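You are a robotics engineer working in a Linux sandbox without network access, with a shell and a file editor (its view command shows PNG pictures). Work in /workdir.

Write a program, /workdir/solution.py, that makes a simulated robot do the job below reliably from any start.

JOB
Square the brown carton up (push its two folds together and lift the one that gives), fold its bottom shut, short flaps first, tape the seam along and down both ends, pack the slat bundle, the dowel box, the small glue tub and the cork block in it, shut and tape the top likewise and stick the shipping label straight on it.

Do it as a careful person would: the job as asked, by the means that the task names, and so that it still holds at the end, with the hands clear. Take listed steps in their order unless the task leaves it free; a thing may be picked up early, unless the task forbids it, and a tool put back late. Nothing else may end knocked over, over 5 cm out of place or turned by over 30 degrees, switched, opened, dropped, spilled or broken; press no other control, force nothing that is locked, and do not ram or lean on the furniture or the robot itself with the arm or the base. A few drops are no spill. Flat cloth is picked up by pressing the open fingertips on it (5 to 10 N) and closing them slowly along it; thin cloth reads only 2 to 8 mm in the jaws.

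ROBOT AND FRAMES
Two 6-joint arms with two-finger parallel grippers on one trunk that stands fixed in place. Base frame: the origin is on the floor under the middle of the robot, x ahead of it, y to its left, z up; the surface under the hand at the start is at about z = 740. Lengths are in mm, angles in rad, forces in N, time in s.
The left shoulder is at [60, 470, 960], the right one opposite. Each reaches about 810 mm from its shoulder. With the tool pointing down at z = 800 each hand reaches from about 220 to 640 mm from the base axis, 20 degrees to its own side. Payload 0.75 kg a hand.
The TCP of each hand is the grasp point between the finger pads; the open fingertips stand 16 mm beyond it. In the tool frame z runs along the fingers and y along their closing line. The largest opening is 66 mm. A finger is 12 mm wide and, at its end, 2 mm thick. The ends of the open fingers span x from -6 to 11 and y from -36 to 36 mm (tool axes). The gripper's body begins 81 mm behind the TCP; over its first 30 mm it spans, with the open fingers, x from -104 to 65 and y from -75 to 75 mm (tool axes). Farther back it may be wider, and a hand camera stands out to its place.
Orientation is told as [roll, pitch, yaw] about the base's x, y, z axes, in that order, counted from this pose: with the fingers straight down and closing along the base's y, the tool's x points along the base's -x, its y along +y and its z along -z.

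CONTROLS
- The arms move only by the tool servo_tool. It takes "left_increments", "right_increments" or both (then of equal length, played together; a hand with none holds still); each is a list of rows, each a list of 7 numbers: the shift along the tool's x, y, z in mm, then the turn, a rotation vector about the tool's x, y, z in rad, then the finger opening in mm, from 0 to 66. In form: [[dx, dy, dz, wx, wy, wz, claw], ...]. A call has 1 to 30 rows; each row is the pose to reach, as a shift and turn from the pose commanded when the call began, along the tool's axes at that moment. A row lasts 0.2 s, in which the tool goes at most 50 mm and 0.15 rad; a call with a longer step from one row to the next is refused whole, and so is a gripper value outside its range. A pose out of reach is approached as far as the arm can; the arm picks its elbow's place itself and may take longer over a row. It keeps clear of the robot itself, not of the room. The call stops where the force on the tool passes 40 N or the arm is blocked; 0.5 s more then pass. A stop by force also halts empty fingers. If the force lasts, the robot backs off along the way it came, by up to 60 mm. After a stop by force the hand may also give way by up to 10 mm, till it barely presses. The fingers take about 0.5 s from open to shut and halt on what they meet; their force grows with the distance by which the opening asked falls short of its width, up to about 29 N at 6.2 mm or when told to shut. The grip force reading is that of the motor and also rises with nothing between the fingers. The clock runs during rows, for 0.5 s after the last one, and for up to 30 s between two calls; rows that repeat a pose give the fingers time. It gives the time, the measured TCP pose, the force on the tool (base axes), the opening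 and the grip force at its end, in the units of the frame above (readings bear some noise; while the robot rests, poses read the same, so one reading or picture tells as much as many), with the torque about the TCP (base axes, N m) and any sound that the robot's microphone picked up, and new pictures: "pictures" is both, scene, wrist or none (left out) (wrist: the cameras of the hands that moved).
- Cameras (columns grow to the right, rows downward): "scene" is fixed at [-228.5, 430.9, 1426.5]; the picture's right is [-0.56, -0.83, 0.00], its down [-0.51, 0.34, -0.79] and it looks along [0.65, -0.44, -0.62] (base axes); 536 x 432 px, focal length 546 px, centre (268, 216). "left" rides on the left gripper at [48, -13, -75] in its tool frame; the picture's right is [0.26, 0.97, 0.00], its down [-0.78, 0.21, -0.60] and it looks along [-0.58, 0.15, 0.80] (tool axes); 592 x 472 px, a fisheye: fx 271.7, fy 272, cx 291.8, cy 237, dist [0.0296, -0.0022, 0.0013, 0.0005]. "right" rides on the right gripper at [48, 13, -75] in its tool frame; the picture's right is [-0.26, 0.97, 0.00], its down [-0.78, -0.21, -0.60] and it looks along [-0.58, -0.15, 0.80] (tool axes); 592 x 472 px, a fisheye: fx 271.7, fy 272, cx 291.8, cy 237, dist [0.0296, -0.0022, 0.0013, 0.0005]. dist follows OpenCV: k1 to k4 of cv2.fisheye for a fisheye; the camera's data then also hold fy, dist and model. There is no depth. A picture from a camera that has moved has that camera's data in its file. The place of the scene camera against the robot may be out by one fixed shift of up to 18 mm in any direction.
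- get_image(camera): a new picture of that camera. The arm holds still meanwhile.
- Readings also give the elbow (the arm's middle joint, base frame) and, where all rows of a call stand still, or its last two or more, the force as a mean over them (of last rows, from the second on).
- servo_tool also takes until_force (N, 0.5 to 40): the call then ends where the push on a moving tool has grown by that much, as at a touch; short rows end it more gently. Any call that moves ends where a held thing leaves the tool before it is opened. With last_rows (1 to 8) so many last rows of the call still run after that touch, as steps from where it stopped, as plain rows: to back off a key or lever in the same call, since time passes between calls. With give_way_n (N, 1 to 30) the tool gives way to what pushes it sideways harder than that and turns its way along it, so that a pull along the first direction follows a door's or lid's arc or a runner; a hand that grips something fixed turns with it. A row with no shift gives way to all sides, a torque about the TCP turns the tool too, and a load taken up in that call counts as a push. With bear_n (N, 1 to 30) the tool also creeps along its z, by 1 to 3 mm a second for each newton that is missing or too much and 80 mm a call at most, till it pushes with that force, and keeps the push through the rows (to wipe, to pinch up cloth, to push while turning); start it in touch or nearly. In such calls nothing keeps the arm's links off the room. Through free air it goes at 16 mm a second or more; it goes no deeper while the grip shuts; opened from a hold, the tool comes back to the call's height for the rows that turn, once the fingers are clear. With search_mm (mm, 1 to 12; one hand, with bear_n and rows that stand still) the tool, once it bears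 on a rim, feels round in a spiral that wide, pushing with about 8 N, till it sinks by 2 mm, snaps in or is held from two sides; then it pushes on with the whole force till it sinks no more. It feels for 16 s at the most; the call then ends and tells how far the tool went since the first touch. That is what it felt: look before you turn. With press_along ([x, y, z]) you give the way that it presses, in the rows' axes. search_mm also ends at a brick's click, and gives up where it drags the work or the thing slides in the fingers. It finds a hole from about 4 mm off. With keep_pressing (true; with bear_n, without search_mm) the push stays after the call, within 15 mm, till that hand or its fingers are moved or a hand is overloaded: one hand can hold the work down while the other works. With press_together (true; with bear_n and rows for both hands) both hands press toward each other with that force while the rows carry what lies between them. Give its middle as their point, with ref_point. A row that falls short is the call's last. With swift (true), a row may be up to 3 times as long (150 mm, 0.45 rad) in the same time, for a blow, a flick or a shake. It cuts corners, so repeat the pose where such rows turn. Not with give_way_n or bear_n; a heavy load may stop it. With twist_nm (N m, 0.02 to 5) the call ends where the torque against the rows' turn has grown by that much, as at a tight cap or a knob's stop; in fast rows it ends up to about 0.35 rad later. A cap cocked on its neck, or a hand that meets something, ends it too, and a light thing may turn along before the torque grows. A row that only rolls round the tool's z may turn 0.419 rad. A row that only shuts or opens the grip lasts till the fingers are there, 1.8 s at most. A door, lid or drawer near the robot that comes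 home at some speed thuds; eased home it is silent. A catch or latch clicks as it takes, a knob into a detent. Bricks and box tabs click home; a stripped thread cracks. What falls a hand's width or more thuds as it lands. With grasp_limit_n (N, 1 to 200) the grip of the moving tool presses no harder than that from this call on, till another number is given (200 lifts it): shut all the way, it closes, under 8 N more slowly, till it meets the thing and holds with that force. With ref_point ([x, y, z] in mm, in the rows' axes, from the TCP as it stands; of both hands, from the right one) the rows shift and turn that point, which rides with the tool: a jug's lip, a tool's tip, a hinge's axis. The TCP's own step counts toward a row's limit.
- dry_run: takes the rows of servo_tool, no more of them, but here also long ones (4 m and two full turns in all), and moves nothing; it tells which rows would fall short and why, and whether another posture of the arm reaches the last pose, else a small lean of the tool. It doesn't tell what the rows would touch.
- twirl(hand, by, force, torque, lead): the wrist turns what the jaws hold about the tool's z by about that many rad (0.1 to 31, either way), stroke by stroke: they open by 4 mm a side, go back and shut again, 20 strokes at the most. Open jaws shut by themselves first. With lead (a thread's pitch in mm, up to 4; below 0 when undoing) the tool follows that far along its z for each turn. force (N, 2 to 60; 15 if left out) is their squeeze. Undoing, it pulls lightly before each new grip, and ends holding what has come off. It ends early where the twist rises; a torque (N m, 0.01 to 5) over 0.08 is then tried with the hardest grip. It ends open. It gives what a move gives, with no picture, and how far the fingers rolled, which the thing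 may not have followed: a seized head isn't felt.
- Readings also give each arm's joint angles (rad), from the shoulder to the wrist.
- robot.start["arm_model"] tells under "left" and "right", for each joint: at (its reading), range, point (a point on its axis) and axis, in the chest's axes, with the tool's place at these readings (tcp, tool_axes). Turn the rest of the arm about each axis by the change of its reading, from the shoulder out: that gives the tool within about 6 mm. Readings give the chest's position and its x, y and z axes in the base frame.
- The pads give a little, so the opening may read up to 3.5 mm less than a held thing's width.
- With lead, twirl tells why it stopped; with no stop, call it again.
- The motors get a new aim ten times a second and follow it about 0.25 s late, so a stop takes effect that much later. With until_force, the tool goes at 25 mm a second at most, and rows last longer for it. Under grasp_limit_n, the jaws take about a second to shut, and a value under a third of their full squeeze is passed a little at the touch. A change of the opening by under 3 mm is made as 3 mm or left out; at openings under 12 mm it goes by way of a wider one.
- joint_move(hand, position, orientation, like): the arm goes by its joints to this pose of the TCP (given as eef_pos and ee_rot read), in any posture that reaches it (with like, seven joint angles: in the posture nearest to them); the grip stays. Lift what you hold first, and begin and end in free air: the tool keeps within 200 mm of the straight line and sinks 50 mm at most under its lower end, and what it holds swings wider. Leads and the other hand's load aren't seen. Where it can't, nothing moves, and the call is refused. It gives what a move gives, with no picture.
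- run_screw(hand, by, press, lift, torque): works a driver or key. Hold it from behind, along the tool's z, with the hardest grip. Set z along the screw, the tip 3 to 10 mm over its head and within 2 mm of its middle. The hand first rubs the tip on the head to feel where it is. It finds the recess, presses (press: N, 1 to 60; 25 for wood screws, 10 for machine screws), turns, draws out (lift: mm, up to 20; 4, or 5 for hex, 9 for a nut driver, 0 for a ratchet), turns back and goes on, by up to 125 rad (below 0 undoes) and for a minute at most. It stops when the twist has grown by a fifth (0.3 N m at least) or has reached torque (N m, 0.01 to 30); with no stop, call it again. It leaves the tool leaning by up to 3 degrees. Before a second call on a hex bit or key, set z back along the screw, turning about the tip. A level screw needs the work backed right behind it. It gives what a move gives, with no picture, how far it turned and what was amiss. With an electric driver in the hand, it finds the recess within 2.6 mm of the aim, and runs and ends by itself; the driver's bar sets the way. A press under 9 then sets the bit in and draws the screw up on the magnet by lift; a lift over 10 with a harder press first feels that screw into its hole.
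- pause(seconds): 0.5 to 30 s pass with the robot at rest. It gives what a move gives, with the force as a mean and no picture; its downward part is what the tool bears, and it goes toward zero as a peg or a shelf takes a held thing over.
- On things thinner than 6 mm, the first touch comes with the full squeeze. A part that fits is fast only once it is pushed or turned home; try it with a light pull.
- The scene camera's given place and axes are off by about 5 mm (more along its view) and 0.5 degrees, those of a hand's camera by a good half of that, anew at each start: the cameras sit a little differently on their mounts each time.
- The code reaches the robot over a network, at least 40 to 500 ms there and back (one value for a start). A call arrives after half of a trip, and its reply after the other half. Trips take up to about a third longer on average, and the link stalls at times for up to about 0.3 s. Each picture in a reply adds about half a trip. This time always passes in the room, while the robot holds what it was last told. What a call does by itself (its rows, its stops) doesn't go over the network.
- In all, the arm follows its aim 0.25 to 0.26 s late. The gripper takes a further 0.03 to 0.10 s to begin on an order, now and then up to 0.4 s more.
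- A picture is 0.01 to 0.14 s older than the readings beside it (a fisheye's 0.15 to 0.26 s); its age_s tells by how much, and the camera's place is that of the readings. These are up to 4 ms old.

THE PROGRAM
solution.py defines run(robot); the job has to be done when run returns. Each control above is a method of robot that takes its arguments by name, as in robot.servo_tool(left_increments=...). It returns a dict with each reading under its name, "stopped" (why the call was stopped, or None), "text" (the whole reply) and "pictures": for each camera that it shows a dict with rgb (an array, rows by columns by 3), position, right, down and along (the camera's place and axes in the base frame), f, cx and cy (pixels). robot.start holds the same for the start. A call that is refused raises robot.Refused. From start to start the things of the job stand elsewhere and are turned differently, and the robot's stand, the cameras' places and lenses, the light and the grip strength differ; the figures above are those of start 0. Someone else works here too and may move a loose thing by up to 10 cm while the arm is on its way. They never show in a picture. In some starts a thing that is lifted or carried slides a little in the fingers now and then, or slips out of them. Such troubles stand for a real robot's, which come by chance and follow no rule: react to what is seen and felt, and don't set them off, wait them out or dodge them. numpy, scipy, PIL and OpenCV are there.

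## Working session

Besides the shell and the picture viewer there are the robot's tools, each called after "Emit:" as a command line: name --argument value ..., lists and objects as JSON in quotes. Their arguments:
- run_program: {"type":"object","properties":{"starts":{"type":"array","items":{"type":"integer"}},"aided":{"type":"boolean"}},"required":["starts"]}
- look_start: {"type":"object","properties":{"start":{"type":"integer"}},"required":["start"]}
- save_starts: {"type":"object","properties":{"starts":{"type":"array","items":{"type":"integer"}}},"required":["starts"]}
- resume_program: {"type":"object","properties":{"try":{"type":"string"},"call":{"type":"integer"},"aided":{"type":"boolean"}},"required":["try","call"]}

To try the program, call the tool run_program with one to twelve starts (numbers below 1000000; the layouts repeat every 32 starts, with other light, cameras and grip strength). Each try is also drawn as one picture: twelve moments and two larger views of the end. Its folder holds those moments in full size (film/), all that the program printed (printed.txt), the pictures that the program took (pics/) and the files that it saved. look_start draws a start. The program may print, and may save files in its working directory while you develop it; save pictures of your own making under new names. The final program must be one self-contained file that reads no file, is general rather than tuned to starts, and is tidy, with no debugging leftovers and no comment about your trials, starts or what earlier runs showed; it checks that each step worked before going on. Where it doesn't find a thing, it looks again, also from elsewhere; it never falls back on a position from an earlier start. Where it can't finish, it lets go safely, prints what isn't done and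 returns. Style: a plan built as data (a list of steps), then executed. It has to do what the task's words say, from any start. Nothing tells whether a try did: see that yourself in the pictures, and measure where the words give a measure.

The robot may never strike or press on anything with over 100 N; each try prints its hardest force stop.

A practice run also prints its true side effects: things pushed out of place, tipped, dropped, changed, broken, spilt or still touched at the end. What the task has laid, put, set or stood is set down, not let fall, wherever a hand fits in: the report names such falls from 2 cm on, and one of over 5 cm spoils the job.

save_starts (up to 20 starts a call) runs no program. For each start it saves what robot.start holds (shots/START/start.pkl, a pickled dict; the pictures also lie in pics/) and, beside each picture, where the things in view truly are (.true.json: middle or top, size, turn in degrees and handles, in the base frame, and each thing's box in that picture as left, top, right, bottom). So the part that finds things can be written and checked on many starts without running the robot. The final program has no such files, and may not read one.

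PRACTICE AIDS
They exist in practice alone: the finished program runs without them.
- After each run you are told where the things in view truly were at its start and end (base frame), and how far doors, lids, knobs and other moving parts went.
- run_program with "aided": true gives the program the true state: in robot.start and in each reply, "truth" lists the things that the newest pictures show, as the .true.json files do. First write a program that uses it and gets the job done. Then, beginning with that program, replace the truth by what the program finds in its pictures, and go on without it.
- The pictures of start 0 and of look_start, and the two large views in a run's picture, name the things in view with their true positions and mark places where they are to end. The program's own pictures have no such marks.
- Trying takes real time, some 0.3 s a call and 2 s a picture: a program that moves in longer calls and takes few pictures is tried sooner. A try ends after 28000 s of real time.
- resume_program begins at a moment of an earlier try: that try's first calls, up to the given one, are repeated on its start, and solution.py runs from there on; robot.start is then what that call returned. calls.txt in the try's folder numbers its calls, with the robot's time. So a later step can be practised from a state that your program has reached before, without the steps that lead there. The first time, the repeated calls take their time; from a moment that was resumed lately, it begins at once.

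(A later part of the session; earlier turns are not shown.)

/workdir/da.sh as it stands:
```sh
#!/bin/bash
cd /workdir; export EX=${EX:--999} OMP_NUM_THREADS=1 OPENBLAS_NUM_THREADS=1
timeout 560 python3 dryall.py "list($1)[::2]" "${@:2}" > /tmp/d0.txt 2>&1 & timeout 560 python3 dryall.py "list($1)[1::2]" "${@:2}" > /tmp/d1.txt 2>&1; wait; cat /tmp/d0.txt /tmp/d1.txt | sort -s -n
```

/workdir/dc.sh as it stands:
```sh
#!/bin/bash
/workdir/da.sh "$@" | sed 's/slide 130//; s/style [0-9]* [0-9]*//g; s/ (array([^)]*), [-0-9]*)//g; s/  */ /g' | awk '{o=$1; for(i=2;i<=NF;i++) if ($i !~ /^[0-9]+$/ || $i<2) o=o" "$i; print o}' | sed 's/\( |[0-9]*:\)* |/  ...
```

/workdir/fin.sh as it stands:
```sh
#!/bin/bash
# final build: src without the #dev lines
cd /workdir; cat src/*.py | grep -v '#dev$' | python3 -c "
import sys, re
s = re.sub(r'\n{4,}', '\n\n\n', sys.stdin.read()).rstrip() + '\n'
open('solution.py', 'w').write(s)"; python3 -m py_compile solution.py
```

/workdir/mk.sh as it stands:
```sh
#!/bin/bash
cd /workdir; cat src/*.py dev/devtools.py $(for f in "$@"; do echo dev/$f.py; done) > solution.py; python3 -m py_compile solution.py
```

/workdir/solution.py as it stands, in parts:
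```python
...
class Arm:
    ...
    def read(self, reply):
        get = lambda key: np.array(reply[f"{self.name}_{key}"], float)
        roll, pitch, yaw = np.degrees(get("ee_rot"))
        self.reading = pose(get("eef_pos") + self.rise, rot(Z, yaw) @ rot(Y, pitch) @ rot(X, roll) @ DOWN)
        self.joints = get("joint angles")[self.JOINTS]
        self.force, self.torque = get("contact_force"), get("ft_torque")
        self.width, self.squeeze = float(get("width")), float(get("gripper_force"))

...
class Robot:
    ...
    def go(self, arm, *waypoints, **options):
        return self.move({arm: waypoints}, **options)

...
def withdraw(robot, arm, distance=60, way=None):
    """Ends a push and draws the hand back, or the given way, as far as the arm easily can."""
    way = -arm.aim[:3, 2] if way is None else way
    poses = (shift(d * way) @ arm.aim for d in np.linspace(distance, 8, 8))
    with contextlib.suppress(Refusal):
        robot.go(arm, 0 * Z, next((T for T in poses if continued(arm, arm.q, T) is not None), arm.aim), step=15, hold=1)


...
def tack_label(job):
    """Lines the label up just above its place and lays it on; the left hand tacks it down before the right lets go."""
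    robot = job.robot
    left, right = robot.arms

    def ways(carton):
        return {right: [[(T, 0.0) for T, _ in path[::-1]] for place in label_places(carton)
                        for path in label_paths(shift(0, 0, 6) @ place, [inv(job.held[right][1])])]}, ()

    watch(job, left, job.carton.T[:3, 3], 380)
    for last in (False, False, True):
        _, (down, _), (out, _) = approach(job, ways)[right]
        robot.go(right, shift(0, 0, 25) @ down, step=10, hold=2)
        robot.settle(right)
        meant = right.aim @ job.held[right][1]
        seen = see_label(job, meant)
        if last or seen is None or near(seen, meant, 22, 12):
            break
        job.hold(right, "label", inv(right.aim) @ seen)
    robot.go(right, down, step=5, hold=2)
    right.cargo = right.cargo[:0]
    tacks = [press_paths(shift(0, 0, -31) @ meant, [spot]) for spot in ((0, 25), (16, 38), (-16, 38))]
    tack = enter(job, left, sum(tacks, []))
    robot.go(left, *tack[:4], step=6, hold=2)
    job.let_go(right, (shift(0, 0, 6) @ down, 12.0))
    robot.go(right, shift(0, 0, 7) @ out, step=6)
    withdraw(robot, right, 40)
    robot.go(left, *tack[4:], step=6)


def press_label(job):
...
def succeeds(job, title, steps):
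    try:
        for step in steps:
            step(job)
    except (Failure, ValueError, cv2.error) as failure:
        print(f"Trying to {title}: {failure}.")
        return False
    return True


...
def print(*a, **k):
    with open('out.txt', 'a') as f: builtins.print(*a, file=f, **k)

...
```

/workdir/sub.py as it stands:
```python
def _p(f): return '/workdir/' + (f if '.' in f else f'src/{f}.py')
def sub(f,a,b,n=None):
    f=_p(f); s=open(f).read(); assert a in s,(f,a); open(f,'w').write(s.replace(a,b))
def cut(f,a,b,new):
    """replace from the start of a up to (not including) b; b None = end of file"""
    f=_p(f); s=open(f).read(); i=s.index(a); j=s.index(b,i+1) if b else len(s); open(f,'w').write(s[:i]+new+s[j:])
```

View /workdir/runs/109_start245/film.png

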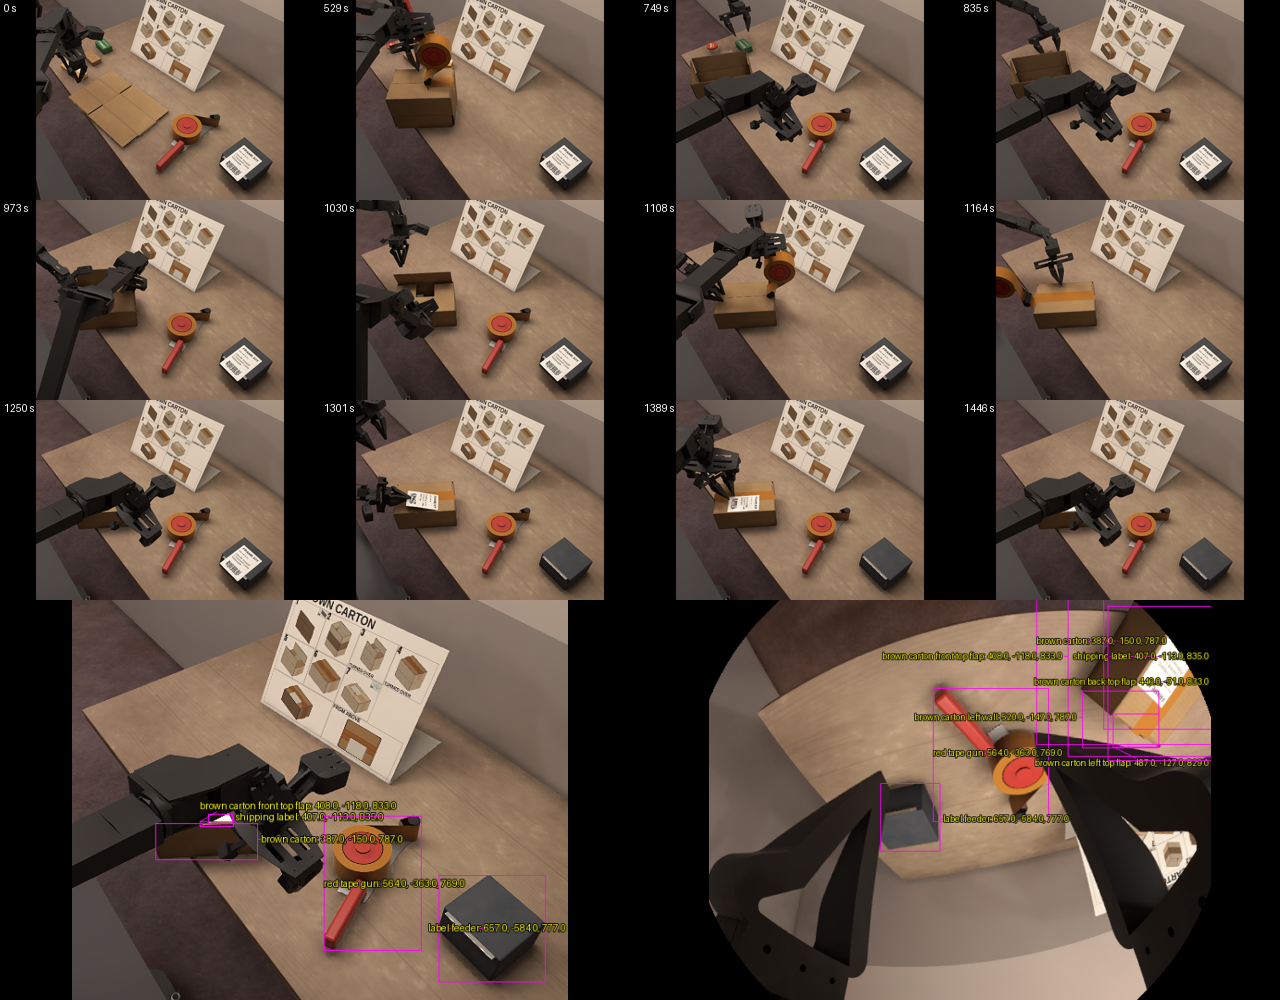

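```bash
cd /workdir && cat src/d_plan.py
```

```text
# ---------------------------------------------------------------- planning

HOME = vec(0.15, -0.26, 2.0, 0, 1.2, 0.14)
TABLE = 740.0
PLATFORM = (shift(0, 0, 735), vec(370, 1400, 200))
TABLE_TOP = (shift(700, 0, TABLE - 50), vec(1050, 2400, 100))


class Solids:
    """A set of boxes, each given as the pose of its middle and its size."""

    def __init__(self, boxes):
        self.T = np.reshape([inv(T) for T, _ in boxes], (-1, 4, 4))
        self.half = np.reshape([size for _, size in boxes], (-1, 1, 3)) / 2

    def local(self, points):
        return points @ self.T[:, :3, :3].transpose(0, 2, 1) + self.T[:, None, :3, 3]

    def distances(self, points):
        out = abs(self.local(points)) - self.half
        return (norm(np.maximum(out, 0)) + np.minimum(out.max(2), 0)).min(0, initial=np.inf)

    def distance(self, balls):
        """The least distance from the balls to the boxes."""
        return (self.distances(balls[:, :3]) - balls[:, 3]).min(initial=np.inf)

    def hide(self, points, eye):
        """Which points lie behind a box, as seen from the eye."""
        start = self.local(points)
        way = self.local(eye[None]) - start + 1e-9
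        enter, leave = ((side * np.sign(way) * (self.half - 0.1) - start) / way for side in (-1, 1))
        return (np.maximum(enter.max(2), 0) < np.minimum(leave.min(2), 1)).any(0)


class Scene(Solids):
    """All that an arm keeps clear of. At work its fingers may touch the table and the carton, but no other thing."""

    def __init__(self, work, others):
        super().__init__([PLATFORM, TABLE_TOP, *work, *others])
        self.others = Solids(others)

    def clearance(self, balls):
        return min(self.others.distance(balls[:len(FINGER_BALLS)]), self.distance(balls[len(FINGER_BALLS):]))


def placed(T, balls):
    return np.c_[apply(T, balls[:, :3]), balls[:, 3]]


def ball_distance(a, b):
    return (norm(a[:, None, :3] - b[:, :3]) - a[:, None, 3] - b[:, 3]).min()


HAND_BALLS = np.array([(x, y, z, 12) for x, z in ((-15, -93), (15, -93), (-20, -112), (20, -112))
                       for y in (-64, -42, -20, 0, 20, 42, 64)]
                      + [(x, y, z, 21) for x, z in ((-77, -112), (-92, -117)) for y in (-7, 7)]
                      + [(-48, 0, -126, 20), (52, 9, -78, 15), (52, -9, -78, 15), (40, 0, -96, 18)]
                      + [(0, 0, z, 34) for z in (-125, -160, -200)], float)
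FINGER = [*((5 + 0.13 * d, 1 + 0.185 * d, TIP - d, 1 + 0.185 * min(d, 70)) for d in (3, 9, 17, 27, 40, 56, 78)),
          (14, 31, -79, 12)]
FINGER_BALLS = np.concatenate([vec(*FINGER) * (x, y, 1, 1) for x in (-1, 1) for y in (-1, 1)])


def hand_balls(T, opening):
    """Balls that fill the hand, those of the fingers first."""
    return placed(T, np.r_[FINGER_BALLS + np.outer(np.sign(FINGER_BALLS[:, 1]), (0, opening / 2, 0, 0)), HAND_BALLS])


def arm_balls(arm, q, opening):
    T, points, _ = arm.chain(q)
    links = np.r_[np.linspace(points[4], points[2], 8)[1:], np.linspace(points[2], points[1], 6)[1:4]]
    return np.r_[hand_balls(T, opening), np.c_[links, [34] * 5 + [42] * 5]]


def loaded_balls(arm, q, opening):
    return np.r_[arm_balls(arm, q, opening), placed(arm.fk(q), arm.cargo)]


def ease(arm, q):
    """How far a posture is from joint limits and singularities, on the scale of a clearance in mm."""
    return min(120 * arm.slack(q) - 4, 60 * abs(q[4]) - 8, 50 * q[2] - 8)


def continued(arm, q, T, depth=3):
    """The posture that a straight move from q to the pose ends in, if there is one."""
    ends = [end for end in arm.postures(T) if end[4] * q[4] > 0 and ease(arm, end) > 0]
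    if not ends or abs(ends[0] - q).max() < 0.7:
        return ends[0] if ends else None
    halfway = continued(arm, q, blend(arm.fk(q), T, 0.5), depth - 1) if depth else None
    return None if halfway is None else continued(arm, halfway, T, depth - 1)


def rate(arm, path, scenes):
    """The best margin with which the arm can follow these waypoints, and its postures on the way."""
    best = (-np.inf, None)
    for q in arm.postures(path[0][0]):
        qs = [q]
        while len(qs) < len(path) and qs[-1] is not None:
            qs.append(continued(arm, qs[-1], path[len(qs)][0]))
        if qs[-1] is not None:
            margins = [(ease(arm, q), scene.clearance(arm_balls(arm, q, waypoint[1])))
                       for q, waypoint, scene in zip(qs, path, itertools.cycle(scenes))]
            best = max(best, (np.min(margins) + 0.02 * np.min(margins, 0).sum(), qs), key=lambda b: b[0])
    return best


def choose(options, scenes, beside=None, enough=20.0):
    """Picks one of its paths for each arm; earlier paths win if their margin is enough.

    Gives the margin and {arm: (number of the path, postures)}. An arm that stays where it is may be named as beside.
    """
    ranked = []
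    for arm, paths in options.items():
        rated = [rate(arm, path, scenes) for path in paths]
        rated = [(min(m, enough) - 2 * i / len(paths), i, qs) for i, (m, qs) in enumerate(rated) if qs]
        ranked.append([(m, i, qs, [loaded_balls(arm, q, w[1]) for q, w in zip(qs, paths[i])])
                       for m, i, qs in sorted(rated, key=lambda r: -r[0])[:12]])
    best = (-np.inf, None)
    for combination in sorted(itertools.product(*ranked), key=lambda c: sorted(-r[0] for r in c)[::-1]):
        margin, tracks = min(r[0] for r in combination), [r[3] for r in combination]
        if margin <= best[0]:
            break
        if beside:
            tracks.append([loaded_balls(beside, beside.q, beside.width)])
        if len(tracks) > 1:
            margin = min(margin, min(map(ball_distance, *padded(tracks))) - 8)
        if margin > best[0]:
            best = (margin, {arm: r[1:3] for arm, r in zip(options, combination)})
    return best


def legs(a, b):
    """The postures from a to b; where the wrist flips over, its middle joint moves alone."""
    if a[4] * b[4] > 0:
        return [a, b]
    straight = a + (b - a) * a[4] / (a[4] - b[4])
    return [a, *(straight + np.copysign(0.3, end[4]) * np.eye(6)[4] for end in (a, b)), b]


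def route(robot, arm, goal, scene, attempt):
    """Postures by way of which the arm and its cargo get to the goal without touching anything."""
    other = robot.other(arm)
    others = loaded_balls(other, other.q, other.width)

    def clearance(q):
        balls = loaded_balls(arm, q, arm.width)
        return min(scene.distance(balls), ball_distance(balls, others) - 8)

    ends = [(q, clearance(q) - 1) for q in (arm.q, goal)]

    def free(a, b):
        stops = legs(a, b)
        steps = np.concatenate([np.linspace(p, q, int(abs(q - p).max() / 0.04) + 2) for p, q in zip(stops, stops[1:])])
        return all(clearance(q) > min(20, *(c + 15 * abs(q - end).max() for end, c in ends))
                   for q in (*steps[3::6], *steps))

    def length(via):
        return abs(np.diff([arm.q, *via, goal], axis=0) * (2, 2, 2, 1, 1, 0.5)).max(1).sum()

    def stopover(t, size):
        q = arm.q + (goal - arm.q) * t + size * dice.normal((0, -0.3, -0.1, 0, 0, 0), 0.3)
        q[4] = np.copysign(max(abs(q[4]), 0.35), goal[4] if goal[4] * arm.q[4] > 0 else q[4])
        return arm.limited(q, 0.2)

    if attempt == 0 and free(arm.q, goal):
        return [goal]
    dice = np.random.default_rng(attempt)
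    detours = [[stopover(t, size) for t in ts]
               for size in dice.uniform(0.2, 1.8, 250) + 0.2 * attempt for ts in ([dice.uniform(size=6)], [0, 1])]
    for via in sorted(detours, key=length):
        if all(map(free, [arm.q, *via], [*via, goal])):
            return [*via, goal]
    return None


def travel(robot, arm, goal, scene):
    """Takes the arm through free air to a posture."""
    if arm.push.any():
        robot.go(arm, 0 * Z)
    postures = next(filter(None, (route(robot, arm, goal, scene, attempt) for attempt in range(4))), None)
    require(postures, f"the {arm.name} arm finds no free way")
    for posture in postures:
        for q in legs(arm.q, posture)[1:]:
            if q[4] * arm.q[4] < 0:
                robot.flip(arm, q)
            else:
                robot.swing({arm: [q]})
```

```bash
cd /workdir && cat > /tmp/e.py <<'EOF'
from sub import *
sub('i_steps', '''    robot.go(left, *tack[4:], step=6)
''', '''    robot.go(left, *tack[4:], step=6)
    withdraw(robot, left)
''')
sub('j_main', "(Failure, ValueError, cv2.error)", "(Failure, ValueError, LookupError, cv2.error)")
EOF
./py /tmp/e.py; ./mk.sh rep y1; ./dc.sh 'range(32)' | grep -v '^[0-9]* |1[^A-Z]*$' ; ./fin.sh; awk 'length > 120' solution.py; wc solution.py; python3 - <<'EOF'
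import ast, re, collections
s = open('/workdir/solution.py').read(); t = ast.parse(s)
names = collections.Counter(re.findall(r'[A-Za-z_][A-Za-z_0-9]*', s))
for n in ast.walk(t):
    if isinstance(n, (ast.FunctionDef, ast.ClassDef)) and names[n.name] < 2: print('unused', n.name)
    if isinstance(n, ast.Name) and isinstance(n.ctx, ast.Store) and names[n.id] < 2: print('unused var', n.id, n.lineno)
    if isinstance(n, ast.Attribute) and isinstance(n.ctx, ast.Store) and names[n.attr] < 2: print('unused attr', n.attr, n.lineno)
for f in ast.walk(t):
    if isinstance(f, ast.FunctionDef):
        st = {n.id for n in ast.walk(f) if isinstance(n, ast.Name) and isinstance(n.ctx, ast.Store)} | {a.arg for a in f.args.args}
        ld = {n.id for n in ast.walk(f) if isinstance(n, ast.Name) and isinstance(n.ctx, ast.Load)}
        if st - ld - {'_', 'self'}: print('local', f.name, st - ld - {'_', 'self'})
EOF
grep -n "print(\|open(\|truth\|#" solution.py | cut -c1-150
```

```text
8 |4: 0 0 |11:
12 |4: drag slat 5.2 0 0 |11:
25 |4: 0 0 |11:
29 |1: spot dowel 6.5 spot gun 10.0 |4: 0 0 |10: HANDS CLOSE bare |11:
  2553  15807 120296 solution.py
unused run
unused attr torque 177
local search {'score'}
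35:# ---------------------------------------------------------------- geometry
133:# ---------------------------------------------------------------- robot
148:    SAG = vec(0.7, 0.15, 0.165, 0.7, 0.45, 3.0)  # degrees per N m
149:    FRICTION = vec(0.29, 0.15, 0.34, 0.11, 0.03, 0.22)  # degrees
150:    LOAD_FRICTION = vec(0, 0.075, 0.035, 0, 0.15, 0)  # degrees per N m
435:# ---------------------------------------------------------------- cameras
555:# ---------------------------------------------------------------- planning
744:# ---------------------------------------------------------------- things
842:# ---------------------------------------------------------------- hand poses
1153:# ---------------------------------------------------------------- seeing
1155:# Log ratios of red to green and of green to blue in per cent, counted from those of the table. The robot is grey.
1162:# The height of each thing's middle over the table, and the boxes that it shows. A flat square stands for a disc.
1178:# Places along and above the carton's middle that the tape has to cover, with the least contrast that it shows there.
1448:# ---------------------------------------------------------------- what is known
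1586:# ---------------------------------------------------------------- steps
1597:# For each item: its place along the carton and toward its front, the height of what lies below, the grip's offset.
1916:def break_open(job, paths):
1957:        if not flat or break_open(job, paths):
2485:# ---------------------------------------------------------------- plan
2542:        print(f"Trying to {title}: {failure}.")
2552:            print("Not done:", "; ".join(title for title, _ in PLAN[n:]))
```

```bash
cd /workdir && grep -n "\.force\b\|\.torque\b\|\.squeeze\b" src/*.py dev/*.py | cut -c1-140; grep -n "HANDS CLOSE" -B12 -A3 dry*.py | cut -c1-200; cat src/c_view.py
```

```text
src/b_robot.py:45:        self.force, self.torque = get("contact_force"), get("ft_torque")
src/b_robot.py:46:        self.width, self.squeeze = float(get("width")), float(get("gripper_force"))
src/i_steps.py:630:            print('  grip', name, arm.width, arm.squeeze, (arm.now - arm.aim)[:3, 3].round(1))  #dev
dev/base.py:69:                    print(f"{tag} t={r['time']:.1f} {h[0]} at", p.round(1), 'err', (p - s.cmd[h][0]).round(1), np.degrees(rot
dev/devtools.py:27:    LOG.append(('play', DEV['calls'], {a.name: dict(q0=before[a.name], rows=np.array([x[0] for x in tracks[a]]), trim=a.t
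dev/devtools.py:38:        print(f"{tag} #{DEV['calls']} {a.name[0]}", a.now[:3, 3].round(0), 'err', (a.now - a.aim)[:3, 3].round(1), np.deg
dev/stubs.py:37:    print(tag, f"#{DEV['calls']}", *[f"{((a.now - a.aim)[:3, 3] @ R).round()} F{(a.force @ R).round()} w{a.width:.0f}" for a
dev/x2.py:19:    def both(tag): print(tag, [((a.now - a.aim)[:3, 3] @ c.T[:3, :3]).round(0) for a in b.arms], [(a.force @ c.T[:3, :3]).round
dev/x3.py:35:    def show(tag): print(tag, ((R.now - R.aim)[:3, 3] @ c.T[:3, :3]).round(0), apply(inv(c.T) @ R.now @ j.grip, ROLLER).round()
dev/x3.py:45:        print(tag, ((R.now - R.aim)[:3, 3] @ c.T[:3, :3]).round(0), apply(inv(c.T) @ R.now @ j.grip, ROLLER).round(), (R.force 
dev/x3_tape.py:35:    def show(tag): print(tag, ((R.now - R.aim)[:3, 3] @ c.T[:3, :3]).round(0), apply(inv(c.T) @ R.now @ j.grip, ROLLER).ro
dev/x3_tape.py:45:        print(tag, ((R.now - R.aim)[:3, 3] @ c.T[:3, :3]).round(0), apply(inv(c.T) @ R.now @ j.grip, ROLLER).round(), (R.f
dev/x4.py:18:    def both(tag): print(tag, [((a.now - a.aim)[:3, 3] @ c.T[:3, :3]).round(0) for a in b.arms], [(a.force @ c.T[:3, :3]).round
dev/x4_long.py:18:    def both(tag): print(tag, [((a.now - a.aim)[:3, 3] @ c.T[:3, :3]).round(0) for a in b.arms], [(a.force @ c.T[:3, :3]).
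dev/x5.py:21:        print(tag, ((R.now - R.aim)[:3, 3] @ c.T[:3, :3]).round(0), apply(inv(c.T) @ R.now @ j.grip, ROLLER).round(), (R.force 
dev/x5_tape.py:21:        print(tag, ((R.now - R.aim)[:3, 3] @ c.T[:3, :3]).round(0), apply(inv(c.T) @ R.now @ j.grip, ROLLER).round(), (R.f
dev/y2.py:35:                o.append(f'| {force}:{c:.1f} {left.force[1]:.0f},{right.force[1]:.0f} z{left.now[2, 3] - low[2, 3]:.1f}')
dev/y5.py:18:        print('dy', dy, 'err', I(e), '|', I((right.now - right.aim)[:3, 3] @ F[:3, :3]), 'w', right.width, right.squeeze)
dry.py-18-def play(self, tracks, **o):
dry.py-19-    ROWS[0] += max(map(len, tracks.values())) + 3
dry.py-20-    ms = []
dry.py-21-    for k in range(max(map(len, tracks.values()))):
dry.py-22-        ms.append(ball_distance(*[loaded_balls(a, a.q, a.opening) for a in self.arms]))
dry.py-23-        for a, rows in tracks.items():
dry.py-24-            q, w, a.push = rows[min(k, len(rows) - 1)]
dry.py-25-            d = gap(a.aim, a.fk(q))
dry.py-26-            if d[0] > 48 or d[1] > 8.3 or abs(q - a.q).max() > .5: print('LONG ROW', a.name, d, q - a.q)
dry.py-27-            _set(a, q); a.opening = w; a.width = 30 if w == 0 and ('grasp_limit_n' in o or a.load[0]) else w
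dry.py-28-    L, R = self.arms; m = ball_distance(*[loaded_balls(a, a.q, a.opening) for a in self.arms])
dry.py-29-    m = min(m, *ms)
dry.py:30:    if m < 8: print('HANDS CLOSE', round(m), 'bare', round(ball_distance(*[arm_balls(a, a.q, a.opening) for a in self.arms])))
dry.py-31-def jump(self, a, q): os.environ.get("J") and print("J", a.name, a.q, q, a.aim[:3, 3].round(), a.fk(q)[:3, 3].round()); _set(a, q); a.synced = True; ROWS[0] += 8
dry.py-32-Robot.play, Robot.jump, Robot.look, Robot.call = play, jump, lambda *a: None, lambda *a, **k: dict(text='', stopped=None)
dry.py-33-Robot.heard = property(lambda s: 'rip snap', lambda s, v: None)
--
dryall.py-8-def play(self, tracks, **o):
dryall.py-9-    ROWS[0] += max(map(len, tracks.values())) + 3
dryall.py-10-    ms = []
dryall.py-11-    for k in range(max(map(len, tracks.values()))):
dryall.py-12-        ms.append(ball_distance(*[loaded_balls(a, a.q, a.opening) for a in self.arms]))
dryall.py-13-        for a, rows in tracks.items():
dryall.py-14-            q, w, a.push = rows[min(k, len(rows) - 1)]
dryall.py-15-            d = gap(a.aim, a.fk(q))
dryall.py-16-            if d[0] > 48 or d[1] > 8.3 or abs(q - a.q).max() > .5: print('LONG ROW', a.name, d, q - a.q)
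dryall.py-17-            _set(a, q); a.opening = w; a.width = (21 if a.name == 'right' else 50) if w == 0 and ('grasp_limit_n' in o or len(a.cargo) > 1) else w
dryall.py-18-    L, R = self.arms; m = ball_distance(*[loaded_balls(a, a.q, a.opening) for a in self.arms])
dryall.py-19-    m = min(m, *ms)
dryall.py:20:    if m < 8: print('HANDS CLOSE', round(m), 'bare', round(ball_distance(*[arm_balls(a, a.q, a.opening) for a in self.arms])))
dryall.py-21-def jump(self, a, q): os.environ.get("J") and print("J", a.name, a.q, q, a.aim[:3, 3].round(), a.fk(q)[:3, 3].round()); _set(a, q); a.synced = True; ROWS[0] += 8
dryall.py-22-Robot.play, Robot.jump, Robot.look, Robot.call = play, jump, lambda *a: None, lambda *a, **k: dict(text='', stopped=None)
dryall.py-23-Robot.heard = property(lambda s: 'rip ' * 5 + 'snap', lambda s, v: None)
# ---------------------------------------------------------------- cameras

def camera_pose(picture):
    R = np.c_[picture["right"], picture["down"], picture["along"]]
    return pose(picture["position"], from_rotvec(rotvec(R)))


class View:
    """A picture together with its camera's lens and pose."""

    def __init__(self, picture, T, arm=None, reading=None):
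        self.rgb, self.T, self.arm = np.asarray(picture["rgb"], np.uint8), T, arm
        self.focal = vec(picture["f"], picture.get("fy", picture["f"]))
        self.centre = vec(picture["cx"], picture["cy"]) - 0.5
        self.fisheye = np.r_[picture["dist"][::-1], 1] if picture.get("model") == "fisheye" else None
        self.reading, self.joints = reading, arm and arm.joints
        self.robot_balls = self.shades = self.colours = None

    @property
    def eye(self):
        return self.T[:3, 3]

    def project(self, P):
        q = (np.asarray(P, float) - self.eye) @ self.T[:3, :3]
        if self.fisheye is None:
            scale = 1 / np.maximum(q[..., 2], 1e-3)
        else:
            r = norm(q[..., :2]) + 1e-9
            angle = np.arctan2(r, q[..., 2])
            scale = angle * np.polyval(self.fisheye, angle ** 2) / r
        return self.centre + self.focal * q[..., :2] * scale[..., None]

    def frames(self, P):
        uv = self.project(P)
        inside = (uv > 3).all(-1) & (uv + 4 < self.rgb.shape[1::-1]).all(-1)
        return inside & (norm(uv - self.centre) < 1.15 * self.focal[0])

    def past_robot(self, P):
        """By how much the lines of sight to these points miss the robot and what it holds."""
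        centres, radii, sight = self.robot_balls[:, :3] - self.eye, self.robot_balls[:, 3], P - self.eye
        nearest = np.clip(sight @ centres.T / norm(sight)[:, None] ** 2, 0, 1)[..., None] * sight[:, None]
        return (norm(nearest - centres) - radii)[:, norm(centres) > radii + 15].min(1)

    def own_rays(self, uv):
        xy = (np.asarray(uv, float) - self.centre) / self.focal
        r = norm(xy)[..., None] + 1e-9
        angle = np.arctan(r)
        if self.fisheye is not None:
            for _ in range(8):
                angle = r / np.polyval(self.fisheye, angle ** 2)
        return np.concatenate([xy / r * np.sin(angle), np.cos(angle)], -1)

    def rays(self, uv):
        return self.own_rays(uv) @ self.T[:3, :3].T

    def features(self):
        """Rays (camera axes) and descriptors of corners away from the dark robot."""
        dark = (cv2.GaussianBlur(self.rgb, (0, 0), 1).max(2) < 70).astype(np.uint8)
        dark = cv2.dilate(cv2.morphologyEx(dark, cv2.MORPH_OPEN, np.ones((7, 7))), np.ones((13, 13)))
        sift = cv2.SIFT_create(nfeatures=900, contrastThreshold=0.015)
        spots, codes = sift.detectAndCompute(cv2.cvtColor(self.rgb, cv2.COLOR_RGB2GRAY), 1 - dark)
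        fine = [i for i, spot in enumerate(spots) if spot.size < 9]
        if len(fine) < 2:
            return np.eye(3), np.zeros((3, 128))
        uv = np.array([spots[i].pt for i in fine]) - 0.25
        return self.own_rays(uv), np.sqrt(codes[fine] / codes[fine].sum(1, keepdims=True))


def match_views(views):
    """Pairs of rays that see the same corner, with the numbers of their views."""
    features = [view.features() for view in views]
    pairs = []
    for i, (rays_i, codes_i) in enumerate(features):
        for j, (rays_j, codes_j) in enumerate(features[:i]):
            likeness = codes_i @ codes_j.T
            best = likeness.argmax(1)
            second, first = np.partition(likeness, -2, axis=1)[:, -2:].T
            mutual = likeness.argmax(0)[best] == np.arange(len(best))
            good = mutual & (1 - first < 0.5 * (1 - second)) & (first > 0.93)
            pairs += [(i, j, *a, *b) for a, b in zip(rays_i[good], rays_j[best[good]])]
    pairs = np.reshape(pairs, (-1, 8))
    return pairs[:, 0].astype(int), pairs[:, 1].astype(int), pairs[:, 2:5], pairs[:, 5:]


def calibrate(robot, views):
    """Finds joint offsets and camera mounts that make the views agree; gives the count of matches."""
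    first, second, rays_a, rays_b = match_views(views)
    spread = np.r_[np.tile([1, 1, 1, 3, 2, 3, 2, 2, 4, 0.25, 0.25, 0.25], 2), 12, 12, 12, 0.5, 0.5, 0.5]

    def place(view, x):
        if view.arm is None:
            return robot.scene_pose @ nudge(x[24:])
        y = x[:12] if view.arm is robot.left else x[12:24]
        return view.arm.corrected(view.reading, view.joints, np.radians(y[:6])) @ nudge(y[6:])

    def misses(x):
        T = np.array([place(view, x) for view in views])
        a = np.einsum("nij,nj->ni", T[first, :3, :3], rays_a)
        b = np.einsum("nij,nj->ni", T[second, :3, :3], rays_b)
        base = T[first, :3, 3] - T[second, :3, 3]
        na, nb = np.cross(base, a), np.cross(base, b)
        return 272 * (na * b).sum(1) / np.sqrt((na ** 2 + nb ** 2).sum(1) + 1)

    x = np.zeros(len(spread))
    for scale in (20, 10, 5, 3, 2, 1.2, 0.8, 0.6, 0.5, 0.5, 0.5, 0.5):
        miss = misses(x)
        J = np.array([misses(x + 0.01 * e) - miss for e in np.eye(len(x))]).T / 0.01
        JW = J.T / (scale ** 2 + miss ** 2) / 4
        x -= np.linalg.solve(JW @ J + np.diag(spread ** -2.0), JW @ miss + x / spread ** 2)
    agreed = abs(misses(x)) < 0.8
    for view, T in [(view, place(view, x)) for view in views]:
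        view.T = T
    robot.scene_pose = robot.scene_pose @ nudge(x[24:])
    for arm, y in zip(robot.arms, (x[:12], x[12:24])):
        arm.q = arm.q - arm.offset + np.radians(y[:6])
        arm.offset, arm.mount_error, arm.aim, arm.sent = np.radians(y[:6]), nudge(y[6:]), arm.fk(arm.q), arm.q
    seen = np.bincount(np.r_[first[agreed], second[agreed]], minlength=len(views))
    return min(sum(n for n, view in zip(seen, views) if view.arm is arm) for arm in robot.arms)
```

```bash
cd /workdir && cat > /tmp/e.py <<'EOF'
from sub import *
sub('b_robot', '''        self.force, self.torque = get("contact_force"), get("ft_torque")
        self.width, self.squeeze = float(get("width")), float(get("gripper_force"))
''', '''        self.width = float(get("width"))
        self.force, self.torque, self.squeeze = get("contact_force"), get("ft_torque"), float(get("gripper_force"))  #dev
''')
EOF
./py /tmp/e.py; ./mk.sh rep y1; ./da.sh '[29, 21]' | cut -c1-600; sed -n 24,80p dryall.py
```

```text
21 |1:   style 35 0   spot slat -2.0 (array([610., 140.]), 135) 10 9   slide 130 17 19 |2: 6 17 18 15 6 20 20 8 20 19 |3: 12 |4: 9 0 0 |5: 10 3 3 |6: 10 6 6 |7: 10 4 4 |8: 20 6 5 16 20 20 7 20 20 8 20 20 |9: 10 20 13 18 |10: 20 9 |11:
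29 |1:   style 35 0   spot dowel 6.5 (array([610., 140.]), 135) 10 9   spot gun 10.0 (array([ 555., -290.]), 0) 7 10   slide 130 17 18 |2: 6 17 18 15 7 20 20 10 20 19 |3: 12 |4: 10 0 0 |5: 10 3 3 |6: 10 6 6 |7: 10 4 4 |8: 20 6 5 16 20 20 7 20 20 10 20 20 |9: 10 20 7 18 |10: 20 HANDS CLOSE 7 bare 165 13 |11:
def _obs(s, *e, **k):
    s.carton = e[0] if e else s.carton
    if s.carton.T[2, 2] > .9 and s.carton.corner == 84: s.carton = s.carton.changed(corner=83)
    return s.carton
def _spot(s, name, *a, **k): s.things[name] = upright(s.things[name], TABLE + LOOKS[name][0]); return True
Job.observe, Job.spot, Job.glance, Job.see_grip = _obs, _spot, lambda *a, **k: [], lambda s, arm: s.held[arm][1]
import json
search = lambda *a: []
colour_misses = lambda *a: ([9], [9])
tape_contrast = lambda *a: np.ones(11) * 50
fit_thing = lambda v, n, T, *a: (50, .7, T)
def make(s):
    d = pickle.load(open(f'/workdir/shots/{s}/start.pkl', 'rb')); TRUTH.clear()
    for c in ['scene', 'left', 'right']:
        for t in json.load(open(f'/workdir/shots/{s}/pics/000_{c}.true.json'))['things']: TRUTH.setdefault(t['name'], dict(t, seen=0))
    for k, v in json.load(open('/workdir/extra.json')).get(str(s), {}).items(): TRUTH.setdefault(k, v)
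    if 'brown carton' not in TRUTH:
        g = ground_of(true_carton()); TRUTH['brown carton'] = dict(centre=g[:3, 3], yaw=heading(g[:3, 0]) - 90, seen=0)
    l = TRUTH['shipping label']['centre']
    TRUTH.setdefault('red tape gun', dict(centre=[520, l[1] + 170, 769], yaw=8)); TRUTH.setdefault('small glue tub', dict(centre=[600, 400, 757], yaw=8))
    job = Job(type('L', (), dict(start=d)))
    job.things = {k: true_pose(k) for k in NAMES if k != 'label'}; t = TRUTH.get('leaflet', dict(centre=[830, TRUTH['brown carton']['centre'][1] - 60, 873], yaw=-90))
    job.things['leaflet'] = planar(*t['centre'][:2], t['yaw'] + 90, 744) @ shift(-96, 0, 0); t = TRUTH['brown carton']
    job.carton = lying(planar(*t['centre'][:2], t['yaw'] + 90, TABLE), 2)
    job.ground = cv2.convexHull(np.float32(np.concatenate([apply(T, CORNERS * size) for T, size in job.boxes()])[:, :2]))
    job.edge = {21: 340, 29: 316, 8: 300, 9: 304, 11: 300, 14: 300, 18: 300}.get(s, 280)
    v = pickle.load(open('/workdir/surveys.pkl', 'rb')).get(s)
    if v: job.things, job.carton, job.ground, job.edge = dict(v['things']), job.carton.changed(T=v['carton']['T']), v['ground'], v.get('edge') or job.edge
    for a in job.robot.arms: _set(a, HOME)
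    return job
if os.environ.get('OE'): exec(os.environ['OE'])
for s in eval(sys.argv[1]):
    job = make(s); out = []; MC = int(os.environ.get('MC', 0)); RNG = np.random.default_rng(1000 * MC + s)
    print = lambda *a, **k: out.append(str(round(max(a[1], -99))) if a[0] == '  pick' and not os.environ.get('V') else ' '.join(map(str, a))) if a[0] not in ('  touch', '  contact', '  grip', '  down', '  tape', '  in', '  label', '  feeder', '  pinch', '  clasp') else 0
    try:
        for n, (title, steps) in enumerate(PLAN):
            if n == 0: continue
            if len(sys.argv) > 2 and str(n) not in sys.argv[2].split(','):
                if n == 1: job.carton = Carton(at_work(job), 83)
                if n == 2: job.carton = Carton(at_work(job), 87, [90] * 4 + [0] * 4)
                if n == 3: job.carton = at_packing(job).changed(corner=93)
                if 4 <= n <= 7: job.things.pop(steps[0].keywords['name'])
                if n == 8: job.homes.setdefault('gun', job.things['gun']); job.carton = Carton(at_work(job, 47.5), 93, [90] * 8)
                continue
            out.append(f'|{n}:'); t = time.time()
            for step in steps:
                step(job)
                if MC and step in (fold_front_flap, tape_seam):
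                    top = job.carton.T[2, 3] < 820
                    d = RNG.normal(*{(0, 0): ((-3, 1, 1), (9, 7, 3.5)), (0, 1): ((0, 2, 0), (4, 3, 2)), (1, 0): ((2, 7, -4), (4, 6, 3)), (1, 1): ((0, 0, 0), (2, 2, 1))}[int(top), int(step is tape_seam)])
                    job.carton = job.carton.changed(T=shift(*d[:2], 0) @ job.carton.T @ turn(Z, d[2])); out.append(f'<{I(d).replace(" ", ",")}>')
                if MC and step in (make_room, put_back) and 'gun' in job.things and 'gun' in job.homes and RNG.random() < .6:
                    k = 3 if RNG.random() < .25 else 1; d = RNG.normal(0, (3 * k, 4 * k, 4 * k)); G = job.things['gun'] @ planar(*d)
                    if room_for(job, 'gun', G) > -8: job.things['gun'] = G
            if time.time() - t > 15: out.append(f'({time.time() - t:.0f}s)')
    except Failure as e: out.append(f'FAIL {e}')
    builtins.print(s, *out, flush=True, sep=os.environ.get('V') and '\n' or ' ')
```

```bash
cd /workdir && export OE='
_w = withdraw
def withdraw(robot, arm, *a, **k):
    f = lambda: round(ball_distance(*[arm_balls(x, x.q, x.opening) for x in robot.arms]))
    b = f(); _w(robot, arm, *a, **k); out.append(f"{arm.name[0]}{b}>{f()}")
_t = travel
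def travel(robot, arm, goal, scene):
    q0 = arm.q; _t(robot, arm, goal, scene); o = robot.other(arm)
    out.append("t" + arm.name[0] + str(round(min(ball_distance(arm_balls(arm, q, arm.opening), arm_balls(o, o.q, o.opening)) for q in np.linspace(q0, goal, 30)))))
'; ./da.sh '[29, 21, 0, 1, 2, 3, 4, 5]' 9,10 | cut -c1-300
```

```text
0 |9: 10 tr699 tr699 20 tl362 17 tr161 20 tl53 r68>95 l98>122 |10: 20 tr38 18 tl116 l106>82
1 |9: 10 tr610 tr612 20 tl355 20 tr221 20 tl60 r95>132 l130>162 |10: 20 tr60 18 tl84 l106>81
2 |9: 10 tr553 tr565 20 tl362 14 tr221 20 tl56 r87>123 l125>150 |10: 20 tr54 18 tl111 l105>82
3 |9: 10 tr699 tr699 20 tl362 17 tr161 20 tl53 r68>95 l98>122 |10: 20 tr38 18 tl116 l106>82
4 |9: 10 tr699 tr699 20 tl362 17 tr161 20 tl53 r68>95 l98>122 |10: 20 tr38 18 tl116 l105>82
5 |9: 10 tr697 tr694 20 tl358 19 tr161 20 tl53 r68>95 l98>122 |10: 20 tr41 18 tl116 l106>82
21 |9: 10 tr699 tr699 20 tl339 12 tr38 18 tl33 r43>60 l68>92 |10: 20 HANDS CLOSE 5 bare 165 tr6 9 tl144 l123>132
29 |9: 10 tr699 tr698 20 tl344 7 tr32 18 tl34 r41>58 l66>89 |10: 20 HANDS CLOSE 7 bare 165 tr7 13 tl146 l123>132
```

```bash
cd /workdir && export OE='
_t = travel
def travel(robot, arm, goal, scene):
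    o = robot.other(arm); ob = loaded_balls(o, o.q, o.width)
    f = lambda q: (round(scene.distance(loaded_balls(arm, q, arm.width))), round(ball_distance(loaded_balls(arm, q, arm.width), ob)))
    via = route(robot, arm, goal, scene, 0)
    out.append(f"t{arm.name[0]} {f(arm.q)} {f(goal)} n{len(via)} flip{int(arm.q[4] * goal[4] < 0)}")
    _t(robot, arm, goal, scene)
'; ./da.sh '[29, 21]' 9,10 | cut -c1-500
```

```text
21 |9: 10 tr (205, 699) (25, 834) n2 flip1 tr (19, 827) (111, 699) n2 flip1 20 tl (205, 699) (191, 339) n1 flip0 12 tr (111, 339) (26, 41) n1 flip0 18 tl (191, 112) (15, 36) n1 flip0 |10: 20 tr (-17, 92) (205, 165) n1 flip0 HANDS CLOSE 5 bare 165 9 tl (58, 163) (15, 145) n1 flip0
29 |9: 10 tr (199, 699) (25, 859) n3 flip0 tr (19, 812) (91, 699) n1 flip0 20 tl (205, 699) (193, 344) n1 flip0 7 tr (91, 344) (26, 37) n1 flip0 18 tl (193, 109) (15, 34) n1 flip1 |10: 20 tr (-17, 89) (205, 165) n1 flip0 HANDS CLOSE 7 bare 165 13 tl (58, 164) (15, 146) n2 flip1
```

```bash
cd /workdir && export OE='
_w = withdraw
def withdraw(robot, arm, *a, **k):
    def f():
        B = arm_balls(arm, arm.q, arm.width); sc = job.scene()
        d = sc.distances(B[:, :3]) - B[:, 3]; i = d.argmin()
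        o = abs(sc.local(B[i:i+1, :3])) - sc.half; j = (norm(np.maximum(o, 0)) + np.minimum(o.max(2), 0)).argmin()
        return f"{d.min():.0f} ball{i}/{len(B)} box{j} at {I(B[i])}"
    b = f(); _w(robot, arm, *a, **k); out.append(f"[{arm.name[0]} {b} > {f()}]")
'; ./da.sh '[29, 21, 0, 1]' 9 | cut -c1-500
```

```text
0 |9: 10 20 17 20 [r 17 ball53/81 box0 at 214 -237 819 12 > -1 ball53/81 box0 at 196 -271 830 12] [l 16 ball16/81 box8 at 382 -109 852 2 > 68 ball16/81 box8 at 376 -80 904 2]
1 |9: 10 20 20 20 [r 6 ball0/81 box8 at 443 -173 842 2 > 25 ball0/81 box8 at 459 -205 859 2] [l 16 ball24/81 box8 at 369 -75 852 2 > 68 ball24/81 box8 at 344 -59 904 2]
21 |9: 10 20 12 18 [r 4 ball18/81 box8 at 327 -56 843 4 > -17 ball46/81 box0 at 178 8 830 12] [l 15 ball24/81 box8 at 462 -118 852 2 > 58 ball24/81 box6 at 453 -77 894 2]
29 |9: 10 20 7 18 [r 4 ball10/81 box8 at 321 -47 843 4 > -17 ball59/81 box0 at 172 18 830 12] [l 15 ball24/81 box8 at 453 -113 852 2 > 58 ball24/81 box6 at 444 -71 894 2]
```

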